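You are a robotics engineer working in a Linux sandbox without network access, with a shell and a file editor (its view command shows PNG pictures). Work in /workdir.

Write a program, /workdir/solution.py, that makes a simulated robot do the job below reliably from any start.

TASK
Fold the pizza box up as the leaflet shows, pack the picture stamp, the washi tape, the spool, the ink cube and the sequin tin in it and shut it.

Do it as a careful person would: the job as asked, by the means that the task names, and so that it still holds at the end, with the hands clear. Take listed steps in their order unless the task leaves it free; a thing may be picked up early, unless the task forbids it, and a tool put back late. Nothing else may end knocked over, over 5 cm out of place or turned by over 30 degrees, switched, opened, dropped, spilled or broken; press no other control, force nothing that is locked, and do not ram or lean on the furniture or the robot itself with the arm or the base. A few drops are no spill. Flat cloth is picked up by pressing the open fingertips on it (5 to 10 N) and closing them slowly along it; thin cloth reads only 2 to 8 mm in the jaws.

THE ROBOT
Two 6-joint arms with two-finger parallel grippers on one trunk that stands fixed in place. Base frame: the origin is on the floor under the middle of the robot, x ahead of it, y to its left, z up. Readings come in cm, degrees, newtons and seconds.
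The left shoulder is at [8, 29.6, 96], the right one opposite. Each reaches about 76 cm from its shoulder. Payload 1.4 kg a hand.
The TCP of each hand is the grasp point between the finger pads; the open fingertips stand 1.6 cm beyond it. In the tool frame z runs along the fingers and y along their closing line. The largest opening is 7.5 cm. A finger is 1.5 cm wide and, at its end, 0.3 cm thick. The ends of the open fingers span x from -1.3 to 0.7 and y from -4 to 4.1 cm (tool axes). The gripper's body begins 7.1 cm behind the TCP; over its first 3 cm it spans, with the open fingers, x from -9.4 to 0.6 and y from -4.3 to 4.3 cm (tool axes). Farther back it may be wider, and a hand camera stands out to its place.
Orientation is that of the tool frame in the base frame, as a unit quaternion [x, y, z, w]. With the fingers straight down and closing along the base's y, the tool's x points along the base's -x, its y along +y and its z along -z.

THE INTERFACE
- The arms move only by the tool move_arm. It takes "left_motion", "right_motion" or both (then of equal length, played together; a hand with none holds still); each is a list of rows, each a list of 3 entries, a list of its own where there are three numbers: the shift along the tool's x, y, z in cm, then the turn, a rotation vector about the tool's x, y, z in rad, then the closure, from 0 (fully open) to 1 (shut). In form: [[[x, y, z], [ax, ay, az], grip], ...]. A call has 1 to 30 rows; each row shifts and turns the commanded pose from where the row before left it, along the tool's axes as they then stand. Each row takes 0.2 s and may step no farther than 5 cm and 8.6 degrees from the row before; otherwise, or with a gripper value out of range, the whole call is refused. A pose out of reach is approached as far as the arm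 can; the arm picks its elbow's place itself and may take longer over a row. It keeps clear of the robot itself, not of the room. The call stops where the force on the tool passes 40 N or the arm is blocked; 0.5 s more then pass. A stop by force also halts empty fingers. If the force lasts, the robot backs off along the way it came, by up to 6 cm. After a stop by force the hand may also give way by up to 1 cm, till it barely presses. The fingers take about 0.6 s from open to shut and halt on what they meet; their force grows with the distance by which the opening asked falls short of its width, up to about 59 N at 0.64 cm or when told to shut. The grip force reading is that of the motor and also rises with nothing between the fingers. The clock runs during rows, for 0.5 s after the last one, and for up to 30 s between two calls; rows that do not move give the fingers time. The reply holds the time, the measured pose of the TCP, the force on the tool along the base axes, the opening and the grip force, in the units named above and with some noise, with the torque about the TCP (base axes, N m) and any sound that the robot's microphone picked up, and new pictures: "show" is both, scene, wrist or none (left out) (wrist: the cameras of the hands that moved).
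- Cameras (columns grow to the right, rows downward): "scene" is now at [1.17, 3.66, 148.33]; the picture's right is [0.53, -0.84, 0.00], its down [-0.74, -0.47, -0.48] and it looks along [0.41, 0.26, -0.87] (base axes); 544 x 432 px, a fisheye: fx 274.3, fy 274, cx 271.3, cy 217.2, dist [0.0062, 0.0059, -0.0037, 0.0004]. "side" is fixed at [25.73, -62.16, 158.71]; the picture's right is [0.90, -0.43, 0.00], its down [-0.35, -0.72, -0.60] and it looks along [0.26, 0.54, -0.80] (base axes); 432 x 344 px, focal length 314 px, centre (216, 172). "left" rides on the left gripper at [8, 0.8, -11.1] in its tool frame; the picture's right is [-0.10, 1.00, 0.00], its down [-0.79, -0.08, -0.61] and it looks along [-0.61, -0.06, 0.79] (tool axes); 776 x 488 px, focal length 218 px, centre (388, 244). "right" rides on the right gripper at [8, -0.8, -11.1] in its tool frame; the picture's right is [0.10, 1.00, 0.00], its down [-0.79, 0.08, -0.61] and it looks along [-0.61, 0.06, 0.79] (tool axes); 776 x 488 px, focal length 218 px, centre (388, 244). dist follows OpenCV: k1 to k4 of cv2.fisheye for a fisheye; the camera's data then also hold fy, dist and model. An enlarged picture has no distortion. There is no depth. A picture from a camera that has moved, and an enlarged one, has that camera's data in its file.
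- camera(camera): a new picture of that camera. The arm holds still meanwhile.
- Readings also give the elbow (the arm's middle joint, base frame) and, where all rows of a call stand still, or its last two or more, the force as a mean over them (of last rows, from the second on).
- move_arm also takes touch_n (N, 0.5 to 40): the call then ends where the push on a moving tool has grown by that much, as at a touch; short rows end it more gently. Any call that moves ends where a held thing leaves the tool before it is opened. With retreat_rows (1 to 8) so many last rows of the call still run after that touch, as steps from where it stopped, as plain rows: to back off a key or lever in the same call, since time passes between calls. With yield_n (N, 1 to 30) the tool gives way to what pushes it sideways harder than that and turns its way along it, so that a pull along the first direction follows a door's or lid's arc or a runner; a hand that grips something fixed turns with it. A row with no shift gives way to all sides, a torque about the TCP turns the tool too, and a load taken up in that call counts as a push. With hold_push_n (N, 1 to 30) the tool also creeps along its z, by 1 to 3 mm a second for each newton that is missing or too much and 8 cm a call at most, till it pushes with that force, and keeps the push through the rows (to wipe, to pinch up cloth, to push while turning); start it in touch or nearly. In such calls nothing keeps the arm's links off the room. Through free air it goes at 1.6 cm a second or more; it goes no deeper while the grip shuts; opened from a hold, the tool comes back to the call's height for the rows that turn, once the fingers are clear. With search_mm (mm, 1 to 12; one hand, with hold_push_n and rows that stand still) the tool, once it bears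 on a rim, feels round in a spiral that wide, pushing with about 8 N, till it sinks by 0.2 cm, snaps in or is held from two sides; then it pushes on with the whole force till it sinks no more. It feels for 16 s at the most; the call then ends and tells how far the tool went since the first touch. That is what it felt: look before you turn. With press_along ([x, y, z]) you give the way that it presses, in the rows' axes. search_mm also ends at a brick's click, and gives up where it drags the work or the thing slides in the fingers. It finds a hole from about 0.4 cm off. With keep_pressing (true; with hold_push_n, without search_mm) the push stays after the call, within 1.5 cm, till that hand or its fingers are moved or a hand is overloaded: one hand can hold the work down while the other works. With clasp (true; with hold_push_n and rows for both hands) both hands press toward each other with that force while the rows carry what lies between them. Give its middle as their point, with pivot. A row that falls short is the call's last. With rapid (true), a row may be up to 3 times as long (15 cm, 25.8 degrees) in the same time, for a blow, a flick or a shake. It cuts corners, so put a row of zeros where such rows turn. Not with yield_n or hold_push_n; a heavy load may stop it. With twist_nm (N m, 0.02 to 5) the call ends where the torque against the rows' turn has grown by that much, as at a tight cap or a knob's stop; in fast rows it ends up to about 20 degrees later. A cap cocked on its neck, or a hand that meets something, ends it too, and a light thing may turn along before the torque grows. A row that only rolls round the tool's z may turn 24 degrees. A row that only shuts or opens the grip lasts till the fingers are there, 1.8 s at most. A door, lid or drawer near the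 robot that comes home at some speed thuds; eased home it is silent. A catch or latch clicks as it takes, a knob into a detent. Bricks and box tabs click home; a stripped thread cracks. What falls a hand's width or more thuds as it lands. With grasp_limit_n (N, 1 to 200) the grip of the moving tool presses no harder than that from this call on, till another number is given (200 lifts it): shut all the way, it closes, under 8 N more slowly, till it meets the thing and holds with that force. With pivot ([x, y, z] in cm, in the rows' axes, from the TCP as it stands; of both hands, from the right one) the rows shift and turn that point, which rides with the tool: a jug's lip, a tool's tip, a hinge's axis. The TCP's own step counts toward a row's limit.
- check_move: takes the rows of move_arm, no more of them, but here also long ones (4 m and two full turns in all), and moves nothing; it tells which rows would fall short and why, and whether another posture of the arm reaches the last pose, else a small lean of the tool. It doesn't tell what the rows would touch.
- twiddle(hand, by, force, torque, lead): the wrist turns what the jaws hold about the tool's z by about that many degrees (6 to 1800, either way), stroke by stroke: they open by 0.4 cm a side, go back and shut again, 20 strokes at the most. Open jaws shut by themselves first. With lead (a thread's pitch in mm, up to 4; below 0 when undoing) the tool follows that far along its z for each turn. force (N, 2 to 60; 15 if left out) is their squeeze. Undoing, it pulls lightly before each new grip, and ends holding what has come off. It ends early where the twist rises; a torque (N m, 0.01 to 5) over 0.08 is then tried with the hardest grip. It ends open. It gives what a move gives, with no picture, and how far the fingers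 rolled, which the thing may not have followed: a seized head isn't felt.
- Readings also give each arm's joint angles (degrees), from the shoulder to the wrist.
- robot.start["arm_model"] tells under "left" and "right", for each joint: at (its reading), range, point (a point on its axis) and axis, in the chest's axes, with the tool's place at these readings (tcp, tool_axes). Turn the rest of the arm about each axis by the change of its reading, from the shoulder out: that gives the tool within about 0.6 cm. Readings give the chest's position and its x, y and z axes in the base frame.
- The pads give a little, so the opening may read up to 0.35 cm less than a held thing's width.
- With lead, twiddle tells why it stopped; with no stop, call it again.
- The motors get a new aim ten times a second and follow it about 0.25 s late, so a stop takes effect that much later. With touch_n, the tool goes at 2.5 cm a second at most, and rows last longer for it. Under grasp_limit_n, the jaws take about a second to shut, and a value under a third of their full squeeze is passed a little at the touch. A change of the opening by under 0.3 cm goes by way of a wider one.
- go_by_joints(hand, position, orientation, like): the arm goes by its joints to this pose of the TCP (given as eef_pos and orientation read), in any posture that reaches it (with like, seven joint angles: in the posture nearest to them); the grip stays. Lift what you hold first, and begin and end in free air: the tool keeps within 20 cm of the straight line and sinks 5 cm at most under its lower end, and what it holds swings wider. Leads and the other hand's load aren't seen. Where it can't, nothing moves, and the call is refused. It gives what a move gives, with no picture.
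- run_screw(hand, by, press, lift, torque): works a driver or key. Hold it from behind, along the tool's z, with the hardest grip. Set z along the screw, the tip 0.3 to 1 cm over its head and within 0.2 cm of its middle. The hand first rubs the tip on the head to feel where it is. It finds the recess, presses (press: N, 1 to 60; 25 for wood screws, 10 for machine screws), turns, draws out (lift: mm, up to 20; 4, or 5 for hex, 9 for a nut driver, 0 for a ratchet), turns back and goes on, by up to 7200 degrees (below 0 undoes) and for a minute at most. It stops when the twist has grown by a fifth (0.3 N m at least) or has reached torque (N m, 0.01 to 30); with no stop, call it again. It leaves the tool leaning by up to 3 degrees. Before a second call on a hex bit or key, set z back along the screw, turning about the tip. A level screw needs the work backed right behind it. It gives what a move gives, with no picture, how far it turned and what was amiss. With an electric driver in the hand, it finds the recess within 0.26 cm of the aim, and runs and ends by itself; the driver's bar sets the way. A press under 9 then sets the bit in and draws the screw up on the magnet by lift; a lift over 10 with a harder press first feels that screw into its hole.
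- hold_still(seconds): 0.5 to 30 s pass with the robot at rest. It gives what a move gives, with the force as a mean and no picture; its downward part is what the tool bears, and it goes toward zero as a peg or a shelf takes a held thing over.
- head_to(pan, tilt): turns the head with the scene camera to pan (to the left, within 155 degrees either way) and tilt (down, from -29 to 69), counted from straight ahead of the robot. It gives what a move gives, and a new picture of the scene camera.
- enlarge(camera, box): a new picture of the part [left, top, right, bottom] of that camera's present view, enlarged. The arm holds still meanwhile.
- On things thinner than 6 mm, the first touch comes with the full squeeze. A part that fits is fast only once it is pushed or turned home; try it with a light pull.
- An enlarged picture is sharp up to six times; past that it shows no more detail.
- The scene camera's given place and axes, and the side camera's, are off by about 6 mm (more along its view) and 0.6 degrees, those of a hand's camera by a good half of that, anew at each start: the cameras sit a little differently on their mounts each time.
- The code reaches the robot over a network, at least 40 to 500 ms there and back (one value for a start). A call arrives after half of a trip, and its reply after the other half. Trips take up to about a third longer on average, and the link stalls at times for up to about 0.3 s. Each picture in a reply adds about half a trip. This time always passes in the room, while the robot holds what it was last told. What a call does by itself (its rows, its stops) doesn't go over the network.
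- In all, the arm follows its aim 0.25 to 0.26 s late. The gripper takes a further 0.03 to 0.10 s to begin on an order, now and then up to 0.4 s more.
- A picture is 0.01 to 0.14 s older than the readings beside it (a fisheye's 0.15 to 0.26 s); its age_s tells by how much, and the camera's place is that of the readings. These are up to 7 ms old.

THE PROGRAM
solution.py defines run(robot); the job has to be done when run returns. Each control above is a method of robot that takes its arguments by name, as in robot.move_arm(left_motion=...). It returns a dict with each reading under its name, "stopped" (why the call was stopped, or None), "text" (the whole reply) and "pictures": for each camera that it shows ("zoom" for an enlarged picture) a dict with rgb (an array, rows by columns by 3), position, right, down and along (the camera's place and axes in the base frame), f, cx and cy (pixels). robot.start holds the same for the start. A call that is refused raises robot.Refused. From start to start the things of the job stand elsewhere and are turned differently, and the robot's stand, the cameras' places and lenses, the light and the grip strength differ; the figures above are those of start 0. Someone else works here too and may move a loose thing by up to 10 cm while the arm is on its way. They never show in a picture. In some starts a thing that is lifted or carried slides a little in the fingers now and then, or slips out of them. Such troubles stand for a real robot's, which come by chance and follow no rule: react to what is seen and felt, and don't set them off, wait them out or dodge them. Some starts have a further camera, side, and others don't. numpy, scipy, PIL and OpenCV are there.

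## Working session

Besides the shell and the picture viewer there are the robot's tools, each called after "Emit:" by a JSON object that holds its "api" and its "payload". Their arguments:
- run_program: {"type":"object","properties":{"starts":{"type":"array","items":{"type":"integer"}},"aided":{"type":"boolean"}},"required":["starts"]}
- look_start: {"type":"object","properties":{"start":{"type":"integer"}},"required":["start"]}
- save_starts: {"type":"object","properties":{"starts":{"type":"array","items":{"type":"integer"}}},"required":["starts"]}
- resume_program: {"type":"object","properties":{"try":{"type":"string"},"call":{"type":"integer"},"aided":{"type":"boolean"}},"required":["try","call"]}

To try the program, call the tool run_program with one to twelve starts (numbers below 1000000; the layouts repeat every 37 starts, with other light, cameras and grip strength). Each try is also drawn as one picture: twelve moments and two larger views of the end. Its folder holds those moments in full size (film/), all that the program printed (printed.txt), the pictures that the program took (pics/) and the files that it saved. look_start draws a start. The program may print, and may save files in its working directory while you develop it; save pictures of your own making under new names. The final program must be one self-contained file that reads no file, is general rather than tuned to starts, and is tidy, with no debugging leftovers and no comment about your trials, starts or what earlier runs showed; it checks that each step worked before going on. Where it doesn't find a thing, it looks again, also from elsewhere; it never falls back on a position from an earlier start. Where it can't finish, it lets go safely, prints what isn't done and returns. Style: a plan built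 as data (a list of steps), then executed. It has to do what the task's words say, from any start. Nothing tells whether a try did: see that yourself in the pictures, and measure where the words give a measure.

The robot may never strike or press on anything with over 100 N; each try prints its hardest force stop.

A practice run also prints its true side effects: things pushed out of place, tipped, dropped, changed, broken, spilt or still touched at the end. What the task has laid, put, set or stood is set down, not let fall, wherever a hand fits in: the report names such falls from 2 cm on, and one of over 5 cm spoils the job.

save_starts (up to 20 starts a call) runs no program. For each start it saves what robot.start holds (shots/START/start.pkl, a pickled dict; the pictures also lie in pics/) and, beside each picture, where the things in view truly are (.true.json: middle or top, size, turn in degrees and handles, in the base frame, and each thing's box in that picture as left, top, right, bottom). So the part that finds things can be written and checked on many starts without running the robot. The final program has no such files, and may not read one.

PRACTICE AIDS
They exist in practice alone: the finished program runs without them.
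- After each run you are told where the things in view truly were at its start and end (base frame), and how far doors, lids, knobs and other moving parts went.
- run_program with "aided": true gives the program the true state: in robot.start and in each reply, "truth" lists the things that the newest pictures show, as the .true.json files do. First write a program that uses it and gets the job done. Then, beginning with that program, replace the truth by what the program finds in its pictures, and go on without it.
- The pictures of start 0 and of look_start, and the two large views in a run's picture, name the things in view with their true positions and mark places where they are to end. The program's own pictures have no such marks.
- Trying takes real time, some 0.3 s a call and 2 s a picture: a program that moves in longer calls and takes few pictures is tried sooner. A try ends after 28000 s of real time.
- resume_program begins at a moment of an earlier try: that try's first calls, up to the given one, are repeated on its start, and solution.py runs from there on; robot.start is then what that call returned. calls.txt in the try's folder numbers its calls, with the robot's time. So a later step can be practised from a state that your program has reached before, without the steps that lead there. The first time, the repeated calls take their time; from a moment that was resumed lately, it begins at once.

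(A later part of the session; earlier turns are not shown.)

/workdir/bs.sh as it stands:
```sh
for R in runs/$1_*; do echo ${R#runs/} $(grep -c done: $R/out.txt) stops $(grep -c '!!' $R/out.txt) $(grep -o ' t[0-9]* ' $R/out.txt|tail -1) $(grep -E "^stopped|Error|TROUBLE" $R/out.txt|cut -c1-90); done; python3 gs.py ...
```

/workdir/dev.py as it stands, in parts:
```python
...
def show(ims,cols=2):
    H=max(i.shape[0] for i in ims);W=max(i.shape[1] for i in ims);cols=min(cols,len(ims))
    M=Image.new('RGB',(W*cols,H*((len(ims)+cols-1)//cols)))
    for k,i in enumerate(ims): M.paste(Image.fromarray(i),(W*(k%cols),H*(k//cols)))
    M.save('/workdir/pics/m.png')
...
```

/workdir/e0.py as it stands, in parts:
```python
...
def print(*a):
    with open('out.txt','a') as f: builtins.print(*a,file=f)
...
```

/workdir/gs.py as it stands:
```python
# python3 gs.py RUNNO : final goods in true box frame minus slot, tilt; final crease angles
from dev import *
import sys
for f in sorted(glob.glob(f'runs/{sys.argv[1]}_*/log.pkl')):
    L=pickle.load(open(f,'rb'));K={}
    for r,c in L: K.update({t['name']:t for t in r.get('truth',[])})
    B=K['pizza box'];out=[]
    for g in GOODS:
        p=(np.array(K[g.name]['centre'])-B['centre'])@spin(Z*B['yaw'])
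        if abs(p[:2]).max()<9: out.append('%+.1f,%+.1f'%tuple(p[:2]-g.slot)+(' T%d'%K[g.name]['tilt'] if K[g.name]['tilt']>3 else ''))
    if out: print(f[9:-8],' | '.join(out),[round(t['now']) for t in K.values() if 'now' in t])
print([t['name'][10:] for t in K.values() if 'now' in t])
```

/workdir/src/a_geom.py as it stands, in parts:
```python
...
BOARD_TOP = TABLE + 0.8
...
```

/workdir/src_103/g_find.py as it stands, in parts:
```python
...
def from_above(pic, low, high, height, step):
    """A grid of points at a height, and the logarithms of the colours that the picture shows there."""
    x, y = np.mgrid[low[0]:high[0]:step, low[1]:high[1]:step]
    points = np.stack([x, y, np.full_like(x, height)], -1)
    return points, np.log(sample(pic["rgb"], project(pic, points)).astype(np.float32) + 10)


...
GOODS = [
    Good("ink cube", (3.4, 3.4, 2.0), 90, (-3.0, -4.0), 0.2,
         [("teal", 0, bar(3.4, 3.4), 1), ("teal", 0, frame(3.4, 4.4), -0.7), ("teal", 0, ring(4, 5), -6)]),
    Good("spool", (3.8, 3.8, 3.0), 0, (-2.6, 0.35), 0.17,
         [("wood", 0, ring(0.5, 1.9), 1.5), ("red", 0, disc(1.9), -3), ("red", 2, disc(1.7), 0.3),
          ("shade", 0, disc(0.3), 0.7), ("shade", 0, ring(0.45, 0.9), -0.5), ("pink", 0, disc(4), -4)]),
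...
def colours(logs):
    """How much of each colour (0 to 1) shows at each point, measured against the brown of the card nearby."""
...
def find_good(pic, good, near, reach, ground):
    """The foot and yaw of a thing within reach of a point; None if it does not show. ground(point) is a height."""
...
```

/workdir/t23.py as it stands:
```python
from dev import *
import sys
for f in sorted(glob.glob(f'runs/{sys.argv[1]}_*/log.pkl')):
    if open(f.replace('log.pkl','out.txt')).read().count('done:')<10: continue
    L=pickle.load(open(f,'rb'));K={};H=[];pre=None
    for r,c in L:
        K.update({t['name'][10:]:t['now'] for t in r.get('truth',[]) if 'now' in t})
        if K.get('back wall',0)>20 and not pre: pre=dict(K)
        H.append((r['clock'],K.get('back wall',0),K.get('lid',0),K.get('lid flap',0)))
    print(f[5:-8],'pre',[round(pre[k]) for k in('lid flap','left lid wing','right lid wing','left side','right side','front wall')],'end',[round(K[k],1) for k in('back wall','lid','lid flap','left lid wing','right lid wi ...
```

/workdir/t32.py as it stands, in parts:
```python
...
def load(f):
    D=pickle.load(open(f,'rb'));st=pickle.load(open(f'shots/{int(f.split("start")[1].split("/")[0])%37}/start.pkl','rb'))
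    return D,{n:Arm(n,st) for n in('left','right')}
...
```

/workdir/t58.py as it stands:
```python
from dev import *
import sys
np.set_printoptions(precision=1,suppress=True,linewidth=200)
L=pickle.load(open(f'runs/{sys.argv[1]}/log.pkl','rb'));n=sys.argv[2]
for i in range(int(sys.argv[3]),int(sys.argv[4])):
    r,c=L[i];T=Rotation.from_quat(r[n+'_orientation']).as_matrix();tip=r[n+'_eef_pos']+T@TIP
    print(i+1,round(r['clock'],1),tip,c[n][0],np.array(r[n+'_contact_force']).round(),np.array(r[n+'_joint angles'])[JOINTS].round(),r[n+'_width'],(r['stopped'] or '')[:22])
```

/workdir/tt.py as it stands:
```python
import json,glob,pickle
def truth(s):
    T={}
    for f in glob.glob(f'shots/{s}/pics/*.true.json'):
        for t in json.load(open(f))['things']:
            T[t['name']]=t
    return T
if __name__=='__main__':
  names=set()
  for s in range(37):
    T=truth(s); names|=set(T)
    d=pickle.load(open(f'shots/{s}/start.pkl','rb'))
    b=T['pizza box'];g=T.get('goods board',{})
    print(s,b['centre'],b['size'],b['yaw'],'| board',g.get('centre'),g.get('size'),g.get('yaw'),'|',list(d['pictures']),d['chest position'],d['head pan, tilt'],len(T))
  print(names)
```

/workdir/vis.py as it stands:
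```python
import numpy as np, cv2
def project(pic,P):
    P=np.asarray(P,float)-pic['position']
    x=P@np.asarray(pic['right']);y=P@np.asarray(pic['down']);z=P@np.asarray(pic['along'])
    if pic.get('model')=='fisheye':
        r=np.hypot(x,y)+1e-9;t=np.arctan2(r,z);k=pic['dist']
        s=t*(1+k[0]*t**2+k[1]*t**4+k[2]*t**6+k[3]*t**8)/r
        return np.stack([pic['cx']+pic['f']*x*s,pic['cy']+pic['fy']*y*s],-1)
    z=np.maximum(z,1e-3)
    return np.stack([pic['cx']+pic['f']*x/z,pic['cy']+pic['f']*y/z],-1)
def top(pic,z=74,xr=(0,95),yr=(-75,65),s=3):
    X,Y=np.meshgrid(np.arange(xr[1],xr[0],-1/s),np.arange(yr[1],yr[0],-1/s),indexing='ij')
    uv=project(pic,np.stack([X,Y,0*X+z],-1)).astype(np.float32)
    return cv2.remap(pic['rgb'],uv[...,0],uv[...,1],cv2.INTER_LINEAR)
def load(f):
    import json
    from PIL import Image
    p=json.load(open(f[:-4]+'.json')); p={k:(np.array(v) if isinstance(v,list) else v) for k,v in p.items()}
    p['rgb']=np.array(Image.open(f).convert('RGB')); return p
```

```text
truly, at the start (base frame, cm): pizza box middle [37.6, -12.9, 74.1], turned 160.0 degrees; picture stamp middle [42.7, 22.1, 75.9], turned -11.0 degrees; pizza box inside top [37.6, -13.1, 74.3], turned 160.0 degrees; washi tape middle [45.2, 31.0, 75.7], turned -17.0 degrees; spool middle [51.0, 24.4, 76.3], turned -17.0 degrees; ink cube middle [48.3, 15.2, 75.8], turned -26.0 degrees; sequin tin middle [40.0, 13.4, 75.9], turned -17.0 degrees; pizza box right side middle [27.5, -9.3, 74.1], turned to -0.0 degrees (shut 90.0, open 0.0); pizza box right front ear middle [31.3, 1.3, 74.1], turned to -0.0 degrees (shut 90.0, open 0.0); goods board middle [46.0, 21.1, 74.4], turned -17.0 degrees; pizza box front wall middle [41.4, -2.3, 74.1], turned to -0.0 degrees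 (shut 90.0, open 0.0); pizza box wall top middle [42.4, 0.4, 74.1], turned to -0.0 degrees (shut 90.0, open 0.0); pizza box right back ear middle [23.8, -19.8, 74.1], turned to 0.0 degrees (shut 90.0, open 0.0); pizza box inner wall middle [43.3, 3.1, 74.1], turned to -0.0 degrees (shut 90.0, open 0.0); pizza box back wall middle [33.8, -23.5, 74.1], turned to -0.0 degrees (shut 90.0, open 0.0); pizza box left side middle [47.7, -16.5, 74.1], turned to -0.0 degrees (shut 90.0, open 0.0)
truly, at the end (base frame, cm): pizza box middle [39.0, -9.2, 74.1], turned -170.0 degrees; picture stamp middle [36.6, -13.6, 75.4], turned -80.0 degrees; pizza box inside top [39.0, -9.4, 74.3], turned -170.0 degrees; washi tape middle [43.0, -14.3, 75.2], turned -98.0 degrees; spool middle [42.0, -10.0, 75.8], turned -84.0 degrees; ink cube middle [41.4, -5.2, 75.3], turned 101.0 degrees; sequin tin middle [35.6, -7.5, 75.4], turned -71.0 degrees; pizza box right back ear middle [35.2, -18.3, 76.7], turned to 89.5 degrees (shut 90.0, open 0.0); pizza box back wall middle [40.5, -17.8, 76.7], turned to 87.7 degrees (shut 90.0, open 0.0); pizza box left back ear middle [45.7, -16.5, 76.7], turned to 89.5 degrees (shut 90.0, open 0.0); goods board middle [46.0, 21.2, 74.4], turned -17.0 degrees; pizza box right lid wing middle [31.4, -11.0, 77.0], turned to 89.3 degrees (shut 90.0, open 0.0); pizza box lid middle [39.1, -9.9, 79.0], turned to 94.3 degrees (shut 90.0, open 0.0); pizza box right side middle [30.9, -10.6, 76.7], turned to 90.0 degrees (shut 90.0, open 0.0); pizza box left lid wing middle [46.4, -8.3, 77.0], turned to 96.7 degrees (shut 90.0, open 0.0); pizza box left side middle [47.0, -7.8, 76.7], turned to 89.6 degrees (shut 90.0, open 0.0)
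truly, parts that move: pizza box right side turns from 90 (shut) to 0 (open) degrees: -0 at the start, -0 to 150.7 on the way, 90 at the end; pizza box right front ear turns from 90 (shut) to 0 (open) degrees: -0 at the start, -37.9 to 156.6 on the way, 89.6 at the end; pizza box front wall turns from 90 (shut) to 0 (open) degrees: -0 at the start, -2.6 to 90.5 on the way, 89.5 at the end; pizza box wall top turns from 90 (shut) to 0 (open) degrees: -0 at the start, -0.4 to 96.9 on the way, 88.8 at the end; pizza box right back ear turns from 90 (shut) to 0 (open) degrees: 0 at the start, -38.4 to 162.1 on the way, 89.5 at the end; pizza box inner wall turns from 90 (shut) to 0 (open) degrees: -0 at the start, -0.1 to 109.5 on the way, 91.7 at the end; pizza box back wall turns from 90 (shut) to 0 (open) degrees: -0 at the start, -0.3 to 90.6 on the way, 87.7 at the end; pizza box left side turns from 90 (shut) to 0 (open) degrees: -0 at the start, -0 to 149.4 on the way, 89.6 at the end

start 71: the program ran to its end; ended at 626 s after 321 calls; force stops 1, the hardest at 40 N; side effects: none; picture: runs/106_start71/film.png
truly, at the start (base frame, cm): pizza box middle [36.9, -29.0, 74.1], turned -170.0 degrees; picture stamp middle [34.0, 11.2, 75.9], turned -19.0 degrees; pizza box inside top [37.0, -29.2, 74.3], turned -170.0 degrees; washi tape middle [37.7, 19.7, 75.7], turned -25.0 degrees; spool middle [42.5, 12.4, 76.3], turned -25.0 degrees; ink cube middle [38.7, 3.6, 75.8], turned -34.0 degrees; sequin tin middle [30.2, 2.9, 75.9], turned -25.0 degrees; pizza box front wall middle [35.1, -18.0, 74.1], turned to -0.0 degrees (shut 90.0, open 0.0); pizza box wall top middle [34.6, -15.1, 74.1], turned to -0.0 degrees (shut 90.0,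 open 0.0); pizza box inner wall middle [34.1, -12.3, 74.1], turned to -0.0 degrees (shut 90.0, open 0.0); pizza box right front ear middle [24.5, -19.7, 74.1], turned to -0.0 degrees (shut 90.0, open 0.0); pizza box left front ear middle [45.6, -16.2, 74.1], turned to -0.0 degrees (shut 90.0, open 0.0); pizza box right side middle [26.4, -30.8, 74.1], turned to -0.0 degrees (shut 90.0, open 0.0); pizza box left side middle [47.5, -27.2, 74.1], turned to -0.0 degrees (shut 90.0, open 0.0); pizza box back wall middle [38.8, -40.1, 74.1], turned to -0.0 degrees (shut 90.0, open 0.0); pizza box right back ear middle [28.3, -41.8, 74.1], turned to 0.0 degrees (shut 90.0, open 0.0)
truly, at the end (base frame, cm): pizza box middle [34.3, -29.2, 74.2], turned -180.0 degrees; picture stamp middle [34.0, 11.2, 75.9], turned -19.0 degrees; pizza box inside top [34.3, -29.3, 74.3], turned -180.0 degrees; washi tape middle [37.7, 19.7, 75.7], turned -25.0 degrees; spool middle [42.5, 12.4, 76.3], turned -25.0 degrees; ink cube middle [38.7, 3.6, 75.8], turned -34.0 degrees; sequin tin middle [30.2, 2.9, 75.9], turned -25.0 degrees; pizza box right back ear middle [25.5, -40.3, 76.7], turned to -13.7 degrees (shut 90.0, open 0.0); pizza box back wall middle [34.4, -40.4, 74.2], turned to -0.1 degrees (shut 90.0, open 0.0); pizza box right side middle [26.1, -29.2, 76.7], turned to 88.3 degrees (shut 90.0, open 0.0); pizza box left back ear middle [43.4, -40.3, 76.6], turned to 0.2 degrees (shut 90.0, open 0.0); pizza box lid middle [34.4, -51.1, 74.1], turned to 0.1 degrees (shut 90.0, open 0.0); pizza box right lid wing middle [24.7, -51.5, 74.2], turned to 0.1 degrees (shut 90.0, open 0.0); pizza box left side middle [43.4, -29.1, 76.6], turned to 69.5 degrees (shut 90.0, open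 0.0); pizza box left lid wing middle [44.1, -51.4, 74.2], turned to 0.0 degrees (shut 90.0, open 0.0); pizza box lid flap middle [34.5, -61.3, 74.2], turned to 0.2 degrees (shut 90.0, open 0.0)
truly, parts that move: pizza box front wall turns from 90 (shut) to 0 (open) degrees: -0 at the start, -0 to 0.4 on the way, 0 at the end; pizza box wall top turns from 90 (shut) to 0 (open) degrees: -0 at the start, -0.1 to 0.2 on the way, -0 at the end; pizza box inner wall turns from 90 (shut) to 0 (open) degrees: -0 at the start, -0.1 to 0.1 on the way, 0 at the end; pizza box right front ear turns from 90 (shut) to 0 (open) degrees: -0 at the start, -29.2 to -0 on the way, -13.4 at the end; pizza box left front ear turns from 90 (shut) to 0 (open) degrees: -0 at the start, -0 to 0.3 on the way, 0.2 at the end; pizza box right side turns from 90 (shut) to 0 (open) degrees: -0 at the start, -0 to 148.7 on the way, 88.3 at the end; pizza box left side turns from 90 (shut) to 0 (open) degrees: -0 at the start, -0 to 118.1 on the way, 69.5 at the end; pizza box back wall turns from 90 (shut) to 0 (open) degrees: -0 at the start, -0.2 to 0.4 on the way, -0.1 at the end

start 72: the program ran to its end; ended at 1755 s after 816 calls; force stops 4, the hardest at 58 N; side effects: none; picture: runs/106_start72/film.png
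truly, at the start (base frame, cm): pizza box middle [33.0, -30.9, 74.1], turned -172.0 degrees; picture stamp middle [43.1, 7.2, 75.9], turned -79.0 degrees; pizza box inside top [33.0, -31.1, 74.3], turned -172.0 degrees; washi tape middle [52.2, 8.3, 75.7], turned -85.0 degrees; spool middle [48.3, 0.5, 76.3], turned -85.0 degrees; ink cube middle [38.8, -0.6, 75.8], turned -94.0 degrees; sequin tin middle [33.9, 6.4, 75.9], turned -85.0 degrees; pizza box front wall middle [31.4, -19.8, 74.1], turned to -0.0 degrees (shut 90.0, open 0.0); pizza box wall top middle [31.0, -17.0, 74.1], turned to -0.0 degrees (shut 90.0, open 0.0); pizza box inner wall middle [30.6, -14.1, 74.1], turned to -0.0 degrees (shut 90.0, open 0.0); pizza box right front ear middle [20.8, -21.3, 74.1], turned to -0.0 degrees (shut 90.0, open 0.0); pizza box left front ear middle [42.0, -18.3, 74.1], turned to -0.0 degrees (shut 90.0, open 0.0); pizza box right side middle [22.4, -32.4, 74.1], turned to -0.0 degrees (shut 90.0, open 0.0); pizza box left side middle [43.6, -29.4, 74.1], turned to -0.0 degrees (shut 90.0, open 0.0); pizza box back wall middle [34.6, -42.1, 74.1], turned to -0.0 degrees (shut 90.0, open 0.0); pizza box right back ear middle [24.0, -43.5, 74.1], turned to 0.0 degrees (shut 90.0, open 0.0)
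truly, at the end (base frame, cm): pizza box middle [42.2, -13.4, 74.1], turned -172.0 degrees; picture stamp middle [39.6, -17.4, 75.4], turned 98.0 degrees; pizza box inside top [42.2, -13.6, 74.3], turned -172.0 degrees; washi tape middle [45.8, -18.1, 75.2], turned 147.0 degrees; spool middle [45.0, -13.2, 75.8], turned -168.0 degrees; ink cube middle [44.5, -8.9, 75.3], turned -83.0 degrees; sequin tin middle [38.8, -11.2, 75.4], turned -47.0 degrees; pizza box right back ear middle [38.1, -22.4, 76.7], turned to 89.7 degrees (shut 90.0, open 0.0); pizza box back wall middle [43.4, -22.1, 76.7], turned to 87.6 degrees (shut 90.0, open 0.0); pizza box right lid wing middle [34.6, -14.9, 77.0], turned to 89.6 degrees (shut 90.0, open 0.0); pizza box left back ear middle [48.6, -20.9, 76.7], turned to 89.4 degrees (shut 90.0, open 0.0); pizza box right side middle [34.1, -14.5, 76.7], turned to 89.6 degrees (shut 90.0, open 0.0); pizza box lid middle [42.3, -14.1, 79.0], turned to 94.3 degrees (shut 90.0, open 0.0); purple t-shirt middle [60.2, 56.0, 76.0], its own corners (two of the hem, then the upper outer ends) [[55.5, 48.4, 74.2], [57.8, 58.5, 74.1], [53.8, 58.7, 74.1], [68.9, 45.1, 74.1]], the middle of its top edge [65.9, 61.3, 74.2], 28% lying open; pizza box left lid wing middle [49.9, -12.8, 77.0], turned to 88.8 degrees (shut 90.0, open 0.0); pizza box left side middle [50.2, -12.3, 76.7], turned to 89.6 degrees (shut 90.0, open 0.0)
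truly, parts that move: pizza box front wall turns from 90 (shut) to 0 (open) degrees: -0 at the start, -5.4 to 90.5 on the way, 89.5 at the end; pizza box wall top turns from 90 (shut) to 0 (open) degrees: -0 at the start, -0.3 to 97.1 on the way, 88.9 at the end; pizza box inner wall turns from 90 (shut) to 0 (open) degrees: -0 at the start, -0.2 to 109.8 on the way, 91.6 at the end; pizza box right front ear turns from 90 (shut) to 0 (open) degrees: -0 at the start, -29.2 to 155.8 on the way, 89.6 at the end; pizza box left front ear turns from 90 (shut) to 0 (open) degrees: -0 at the start, -29.1 to 153.4 on the way, 89.6 at the end; pizza box right side turns from 90 (shut) to 0 (open) degrees: -0 at the start, -0.2 to 148.7 on the way, 89.6 at the end; pizza box left side turns from 90 (shut) to 0 (open) degrees: -0 at the start, -0 to 148.7 on the way, 89.6 at the end; pizza box back wall turns from 90 (shut) to 0 (open) degrees: -0 at the start, -0.4 to 90.6 on the way, 87.6 at the end
```

```bash
cd /workdir && N=$(ls -dt runs/*|head -1|cut -c6-8); sh bs.sh $N | head -12; python3 t23.py $N | cut -c1-100
```

```text
106_start38 12 stops 6 t1671
106_start43 12 stops 5 t2104
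106_start46 12 stops 5 t1756
106_start47 8 stops 5 t1662 stopped, as the picture stamp cannot be reached; not done: pack the goods, set right any t
106_start50 12 stops 2 t1576
106_start51 12 stops 3 t1671
106_start53 12 stops 5 t1778
106_start64 1 stops 0 t76 stopped, as the sequin tin is not to be seen; not done: stand the sides up, crease the sid
106_start65 12 stops 3 t1659
106_start70 12 stops 5 t1979
106_start71 2 stops 11 t616 stopped, as the left side did not come right in 4 attempts; not done: crease the sides, tu
106_start72 12 stops 7 t1750
106_start38 pre [62, 92, 90, 89, 90, 89] end [87.9, 94.0, 84.3, 90.5, 89.7, 89.5, 89.5, 89.5] [169, 
106_start43 pre [62, 90, 96, 90, 89, 90] end [87.7, 94.5, 83.8, 90.1, 94.9, 89.6, 89.6, 89.5] [175, 
106_start46 pre [62, 90, 91, 90, 89, 90] end [87.7, 94.4, 85.4, 89.6, 89.9, 89.6, 89.6, 89.5] [169, 
106_start50 pre [62, 99, 89, 89, 90, 90] end [87.6, 93.9, 84.4, 97.8, 89.4, 89.5, 89.5, 89.5] [170, 
106_start51 pre [62, 98, 89, 89, 89, 90] end [87.6, 93.3, 85.0, 97.5, 89.0, 89.4, 89.4, 89.5] [171, 
106_start53 pre [62, 96, 90, 89, 90, 90] end [87.7, 94.5, 83.7, 94.8, 90.2, 89.6, 89.7, 89.5] [173, 
106_start65 pre [62, 90, 97, 90, 90, 89] end [87.7, 94.5, 84.1, 90.1, 96.4, 89.7, 89.6, 89.5] [179, 
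106_start70 pre [63, 98, 89, 89, 90, 90] end [87.7, 94.3, 84.0, 96.7, 89.3, 89.6, 90.0, 89.5] [172, 
106_start72 pre [62, 90, 90, 90, 89, 90] end [87.6, 94.3, 84.0, 88.8, 89.6, 89.6, 89.6, 89.5] [173, 
Exception ignored on flushing sys.stdout:
BrokenPipeError: [Errno 32] Broken pipe
```

```bash
cd /workdir && tail -22 runs/106_start71/out.txt | cut -c1-150; sed -n 229,275p src/f_fold.py; echo ------; sed -n '/stand the flap up/,$p' runs/106_start47/out.txt | cut -c1-110; echo -----; tail -12 runs/106_start64/out.txt | cut -c1-100
```

```text
 L41 c260/201 t489 r m1.0 Rfear -0!=-14
  !! 204 None ['right hand out of reach, approached as far as the arm can: row 1 (row 1: the arm']
  !! 206 None ['right hand out of reach, approached as far as the arm can: row 1 (row 1: the arm']
  !! 207 None ['left hand out of reach, approached as far as the arm can: row 1 (row 1: the arm ']
 L42 c269/209 t511 r m1.0 Rfear -0!=-14
 L43 c273/212 t519 l m0.9 Rfear -0!=-14
 L44 c277/215 t528 r m1.0 Rfear -0!=-14
  !! 218 None ['right hand out of reach, approached as far as the arm can: row 1 (row 1: the arm']
  !! 220 None ['right hand out of reach, approached as far as the arm can: row 1 (row 1: the arm']
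  !! 221 None ['left hand out of reach, approached as far as the arm can: row 1 (row 1: the arm ']
 L45 c286/223 t550 r m1.0 Rfear -0!=-14
 L46 c290/226 t558 l m0.9 Rfear -1!=-14
 L47 c294/229 t567 r m1.0 Rfear -1!=-14
  !! 232 None ['right hand out of reach, approached as far as the arm can: row 1 (row 1: the arm']
  !! 234 None ['right hand out of reach, approached as far as the arm can: row 1 (row 1: the arm']
  !! 235 None ['left hand out of reach, approached as far as the arm can: row 1 (row 1: the arm ']
 L48 c303/237 t588 r m1.0 Rfear -1!=-13
 L49 c307/240 t596 l m0.9 Rfear -1!=-13
 L50 c311/243 t605 r m1.0 Rfear -1!=-13
  !! 245 None ['right hand out of reach, approached as far as the arm can: row 13 (row 13: the a']
 L51 c318/249 t616 r m1.0 x 36 Rfear -1!=-13
stopped, as the left side did not come right in 4 attempts; not done: crease the sides, turn the ears in, raise the front wall, roll the inner wall in

class PressSide(Task):
    """Presses a raised side far over by its edge, so that it springs back to upright and no farther."""

    attempts = 4

    def __init__(self, name):
        self.name, self.force = name, 20

    def done(self, job):
        return job.box[self.name] >= 86

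    @staticmethod
    def on_arc(pinch, angle, radius=4.2):
        return pinch.outer(radius * cos(angle) + CARD / 2, radius * sin(angle), pinch.roll, 3.5)

    def ways(self, box):
        def poses(pinch):
            return [pinch.outer(3, 8, pinch.roll), *(self.on_arc(pinch, angle) for angle in (55, 150, 175))]
        ways = pinch_ways(box, self.name, (-3, 0, 3), poses, (self.name,), rolls=(0, 18))
        swept = [{self.name: angle} for angle in range(60, 170, 20)]
        return steadied(ways, presses(box, ON_LID + ON_FRONT, changes=swept))

    def attempt(self, job, arm, key):
        body, pinch, start = job.body, Pinch(job.box, self.name, *key), job.box[self.name] - 18
        beside = self.on_arc(pinch, start)
        if not (body.move(arm, (beside[0] + 3 * Z, *beside[1:]), beside, pace=1.5, grasp_limit_n=200)
                and body.move(arm, *(self.on_arc(pinch, angle) for angle in np.linspace(start, 125, 7)), pace=0.8)):
            body.back_off(arm, 3.5)
            return job.expect({self.name: job.box[self.name]})
        body.bear_down(arm, [self.on_arc(pinch, angle) for angle in range(142, 166, 3)], -self.force * (Z + 0.35 * pinch.out))
        body.wait(10)
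        body.move(arm, *(self.on_arc(pinch, angle) for angle in np.linspace(150, 72, 7)), pace=0.8)
        job.expect({self.name: 88, **{ear: job.box[ear] for ear in CREASES if PANELS[ear][0] == self.name}})
        self.force += 2


class TurnEar(Task):
    """Holds an ear from above and twists it in past the square, while the other hand steadies the box.

    An ear that is in already is held near its end, so that the finger leaves room to twist it farther.
    """

    attempts = 5

    def __init__(self, name, least, over):
        self.name, self.least, self.over = name, least, over
------
done: stand the flap up
 spot 689 ink cube [57.7 12.  74.8] [-0.  -0.8]
 spot 691 ink cube [57.4 11.8 74.8] [-0.3 -1. ]
 sight l (array([ 0.3, -0. , -0.3]), 32)
 L95 c696/581 t1416 l m0.7 top 90!=84
 L96 c701/585 t1428 l m0.8 Rfear 84 top 90!=84
 spot 702 ink cube [ 46.2 -11.4  74.3] [-0.5 -1.1]
 spot 705 spool [49.1 10.7 74.8] [ 0.9 -0.6]
 spot 707 spool [49.2 10.7 74.8] [ 1.  -0.6]
 sight r (array([-0. , -0. ,  0.1]), 30)
 spot 718 spool [ 46.5 -16.3  74.3] [-0.4 -0.9]
 spot 720 spool [ 44.9 -17.6  74.3] [-2.  -2.2]
 spot 722 spool [ 46.6 -16.3  74.3] [-0.3 -0.9]
 sight r None
 spot 724 spool [ 46.7 -16.4  74.3] [-0.2 -1. ]
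 spot 726 spool [ 46.6 -16.3  74.3] [-0.3 -0.9]
 sight r (array([-0.1, -0.1,  0.1]), 18)
 spot 737 spool [ 44.4 -16.7  74.3] [-2.4 -1.8]
 spot 739 spool [ 45.6 -17.9  74.3] [-1.2 -3. ]
 spot 741 spool [ 46.7 -17.7  74.3] [-0.1 -2.8]
 sight r (array([-0.9, -0.3,  1. ]), 18)
 L101 c745/613 t1521 r m1.0 Lfear 84!=90
 spot 746 spool [ 44.4 -16.8  74.3] [-2.5 -1.8]
 spot 748 spool [ 45.5 -17.8  74.3] [-1.4 -2.8]
 spot 750 spool [ 46.6 -17.8  74.3] [-0.3 -2.8]
 sight r (array([-1.1, -0.4,  1.3]), 18)
 L102 c754/618 t1536 r m1.0 Lfear 83!=90
 spot 755 spool [ 44.5 -16.8  74.3] [-2.5 -1.8]
 spot 757 spool [ 46.  -17.9  74.3] [-1.  -2.9]
 spot 759 spool [ 45.5 -18.   74.3] [-1.5 -3. ]
 sight r (array([-0.2, -0.1,  0.3]), 18)
 L103 c764/624 t1556 r m0.9 flap 59 Lfear 83 Lfear 83!=90
 spot 765 spool [ 45.9 -17.8  74.3] [-2.6 -1.8]
 spot 767 washi tape [45.7  5.5 74.8] [ 0.6 -0.8]
 spot 769 washi tape [45.6  5.8 74.8] [ 0.5 -0.5]
 sight r (array([-0., -0.,  0.]), 18)
 L104 c774/630 t1577 r m0.9 Rfear 83!=90
 L105 c779/634 t1589 r m1.0 Rfear 83!=90
 spot 780 washi tape [ 40.6 -21.2  74.3] [-0.6 -0.8]
 spot 782 washi tape [ 40.4 -21.2  74.3] [-0.8 -0.8]
 spot 784 washi tape [ 40.5 -21.2  74.3] [-0.7 -0.8]
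 sight r (array([-0.,  0.,  0.]), 18)
 L106 c789/640 t1613 r m0.9 Rfear 83!=90
 L107 c794/644 t1625 r m1.0 Rfear 83!=90
 spot 795 washi tape [ 41.6 -21.   74.3] [-0.6 -0.9]
 spot 798 sequin tin [63.   5.  74.8] [ 0.2 -1.1]
 spot 800 sequin tin [62.8  4.8 74.8] [-0.  -1.3]
 sight l (array([ 0.2, -0.1, -0.1]), 38)
 L108 c805/651 t1651 l m0.8 Rfear 83!=90 Lfear 83!=90
 L109 c810/655 t1662 l m0.9 Rfear 83!=90 Lfear 83!=90
 spot 811 sequin tin [ 40.8 -13.5  74.3] [-0.2 -1.1]
stopped, as the picture stamp cannot be reached; not done: pack the goods, set right any that have shifted, ra
-----
 L8 c26/13 t56 r m1.0 x 38
 L9 c34/17 t69 l m1.0 x 39
 L11 c38/19 t76 l m0.9 x 38
 spot 53 ink cube [51.3 26.  74.8] [-0.  -1.1]
 spot 55 spool [43.2 30.8 74.8] [ 0.2 -1. ]
 spot 57 washi tape [35.5 26.9 74.8] [ 0.3 -1.1]
 spot 59 sequin tin None None
 spot 61 sequin tin None None
 spot 63 sequin tin None None
 spot 65 sequin tin None None
 spot 67 sequin tin None None
stopped, as the sequin tin is not to be seen; not done: stand the sides up, crease the sides, turn t
```

```bash
cd /workdir && cat > t59.py <<'E'
from dev import *
import dev
P=pickle.load(open('runs/106_start64/pics.pkl','rb'));I=[]
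g=GOODS[3]
for p in P:
    if p['call']=='spot' and p['good']==g.name and g.name in p['truth']:
        pic=dict(p['pic'],rgb=cv2.imdecode(p['pic']['rgb'],1));c=np.array(p['truth'][g.name]['centre'])
        pts,logs=from_above(pic,c-6,c+6,BOARD_TOP+2.2,.07);S=colours(logs)
        f=find_good(pic,g._replace(least=-1),p['near'],p['reach'],lambda p:BOARD_TOP)
        sc=[l for l in np.arange(0,1,.05) if find_good(pic,g._replace(least=l),c,2,lambda p:BOARD_TOP)]
        print(p['n'],(f[0]-c).round(1),sc[-1:])
        I+=[cv2.resize(np.hstack([(np.exp(logs)-10).clip(0,255),np.repeat(S['yellow'][...,None]*255,3,2)]).astype(np.uint8),(500,250))]
show(I[:4],2)
E
python3 t59.py
```

```text
59 [24.   8.9 -1.1] [np.float64(0.0)]
61 [-45.3 -81.6  -1.1] []
63 [-0.1 -1.  -1.1] [np.float64(0.0)]
65 [-0.4 -0.9 -1.1] [np.float64(0.05)]
67 [-45.3 -81.6  -1.1] []
```

View /workdir/pics/m.png

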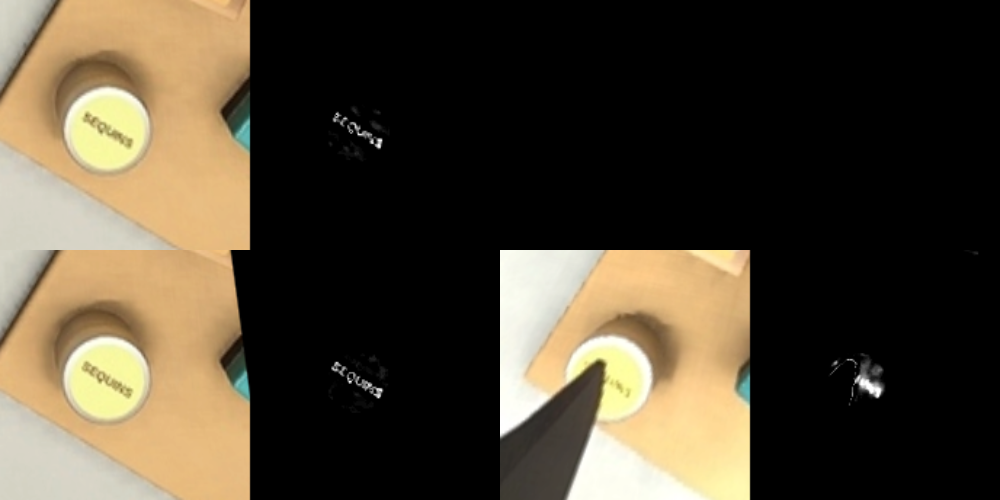

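```bash
cd /workdir && python3 - <<'E'
import pickle
L=pickle.load(open('runs/106_start71/log.pkl','rb'))
for i in(203,205,206,244): print(i+1,[l[:330] for l in L[i][0]['text'].split('\n') if 'out of reach' in l])
E
python3 t58.py 106_start71 right 198 210; python3 t58.py 106_start71 left 202 208; grep -E "shift|done" runs/106_start71/out.txt; cat > t60.py <<'E'
from dev import *
P=pickle.load(open('runs/106_start47/pics.pkl','rb'));I=[]
g=GOODS[1]
for p in P:
    if p['call']=='spot' and p['good']==g.name and p['n'] in(707,718,720,726,737,739,741,765):
        pic=dict(p['pic'],rgb=cv2.imdecode(p['pic']['rgb'],1));c=np.array(p['truth'][g.name]['centre'])+(-.3,-.9,0)
        pts,logs=from_above(pic,c-7,c+7,c[2]+1.5,.07);S=colours(logs);print(p['n'],p['truth'][g.name]['centre'],p['truth'][g.name].get('tilt'),end='; ')
        im=(np.exp(logs)-10).clip(0,255).astype(np.uint8);u=((p['found'][0]-c+7)/.07).astype(int);cv2.circle(im,(int(u[1]),int(u[0])),27,(0,255,0))
        I+=[cv2.resize(np.hstack([im,np.stack([S['red'],S['wood'],S['shade']],2)*255]).astype(np.uint8),(440,220))]
show(I,3)
E
python3 t60.py
```

```text
204 ['right hand out of reach, approached as far as the arm can: row 1 (row 1: the arm would meet the other arm; short by 0.3 cm and 1.0 degrees)']
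206 ['right hand out of reach, approached as far as the arm can: row 1 (row 1: the arm would meet the other arm; short by 0.7 cm and 1.0 degrees)']
207 ['left hand out of reach, approached as far as the arm can: row 1 (row 1: the arm would meet the other arm; short by 0.9 cm and 1.0 degrees)']
245 ['right hand out of reach, approached as far as the arm can: row 13 (row 13: the arm would meet the other arm; short by 0.4 cm and 0.0 degrees)']
199 483.0 [ 30.5 -41.7  96.5] [ 30.4 -41.6  96.5] [ 0. -0. -1.] [-26.  -6. 109.  61.  89.  -5.] 7.47 
200 485.6 [ 30.5 -41.7  96.5] [ 30.4 -41.6  96.5] [ 1. -1. -1.] [-26.  -6. 109.  61.  89.  -5.] 7.47 
201 489.2 [ 42.2 -31.7  82. ] [ 42.2 -31.6  82. ] [-4. -0.  0.] [-9. 32. 97. 55. 90. 78.] 7.47 
202 492.1 [ 44.1 -31.5  77.4] [ 44.2 -31.5  77.3] [ 0. -0.  1.] [-9. 40. 95. 49. 90. 78.] 3.47 
203 495.3 [ 40.4 -31.7  77.6] [ 39.2 -31.7  77.5] [5. 1. 1.] [-10.  31. 110.  40.  90.  77.] 3.48 
204 496.1 [ 40.4 -31.7  77.6] [ 34.6 -32.3  75.4] [4. 0. 1.] [-10.  31. 110.  40.  90.  77.] 3.49 
205 506.7 [ 40.3 -31.7  77.6] [ 40.4 -31.7  77.6] [ 3.  1. -0.] [-10.  31. 110.  40.  90.  77.] 3.49 
206 507.6 [ 40.3 -31.7  77.6] [ 42.9 -31.5  78. ] [4. 0. 0.] [-10.  31. 110.  40.  90.  77.] 3.49 
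207 508.4 [ 40.3 -31.7  77.6] [ 40.3 -31.7  77.6] [4. 0. 1.] [-10.  31. 110.  40.  90.  77.] 3.49 
208 510.4 [ 41.4 -31.4  81.8] [ 42.5 -31.5  82. ] [-6.  1. -0.] [-9. 33. 97. 57. 91. 77.] 7.48 
209 511.2 [ 42.4 -31.6  82. ] [ 42.5 -31.5  82. ] [-6.  0.  0.] [-9. 32. 96. 55. 90. 78.] 7.48 
210 517.0 [ 30.6 -41.6  96.5] [ 30.5 -41.6  96.5] [ 0.  1. -2.] [-25.  -6. 110.  60.  89.  -5.] 7.48 
203 495.3 [ 34.9 -13.2  74.7] [ 34.9 -13.2  74.7] [-2.  2. 13.] [ 60.  64.  56.  50. 111.  57.] 5.04 
204 496.1 [ 34.9 -13.2  74.7] [ 34.9 -13.2  74.7] [-1.  2. 14.] [ 60.  64.  56.  50. 111.  57.] 5.04 
205 506.7 [ 34.9 -13.2  74.7] [ 34.9 -13.2  74.7] [-0.  1. 13.] [ 60.  64.  56.  50. 111.  57.] 5.04 
206 507.6 [ 34.9 -13.2  74.7] [ 34.9 -13.2  74.7] [-1.  1. 14.] [ 60.  64.  56.  50. 111.  57.] 5.04 
207 508.4 [ 34.9 -13.2  74.7] [ 35.  -13.4  75.6] [-1.  2. 15.] [ 60.  64.  56.  50. 111.  57.] 5.04 
208 510.4 [ 34.9 -13.2  74.7] [ 34.9 -13.2  74.7] [-0.  3. 14.] [ 60.  64.  56.  50. 111.  57.] 5.04 
shift right ('right side', -3, 1, 25, 0) [ 40. -28. 190.] [ 38. -28. 180.]
done: stand the sides up
stopped, as the left side did not come right in 4 attempts; not done: crease the sides, turn the ears in, raise the front wall, roll the inner wall into its slots, stand the wings up, stand the flap up, pack the goods, set right any that have shifted, raise the back wall, shut the lid, press the tabs home
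707 [48.2, 11.3, 76.3] 0; 718 [46.9, -15.4, 75.8] 0; 720 [46.9, -15.4, 75.8] 0; 726 [46.9, -15.4, 75.8] 0; 737 [46.8, -14.9, 75.8] 0; 739 [46.8, -14.9, 75.8] 0; 741 [46.8, -14.9, 75.8] 0; 765 [48.5, -16.0, 75.8] 0; 
```

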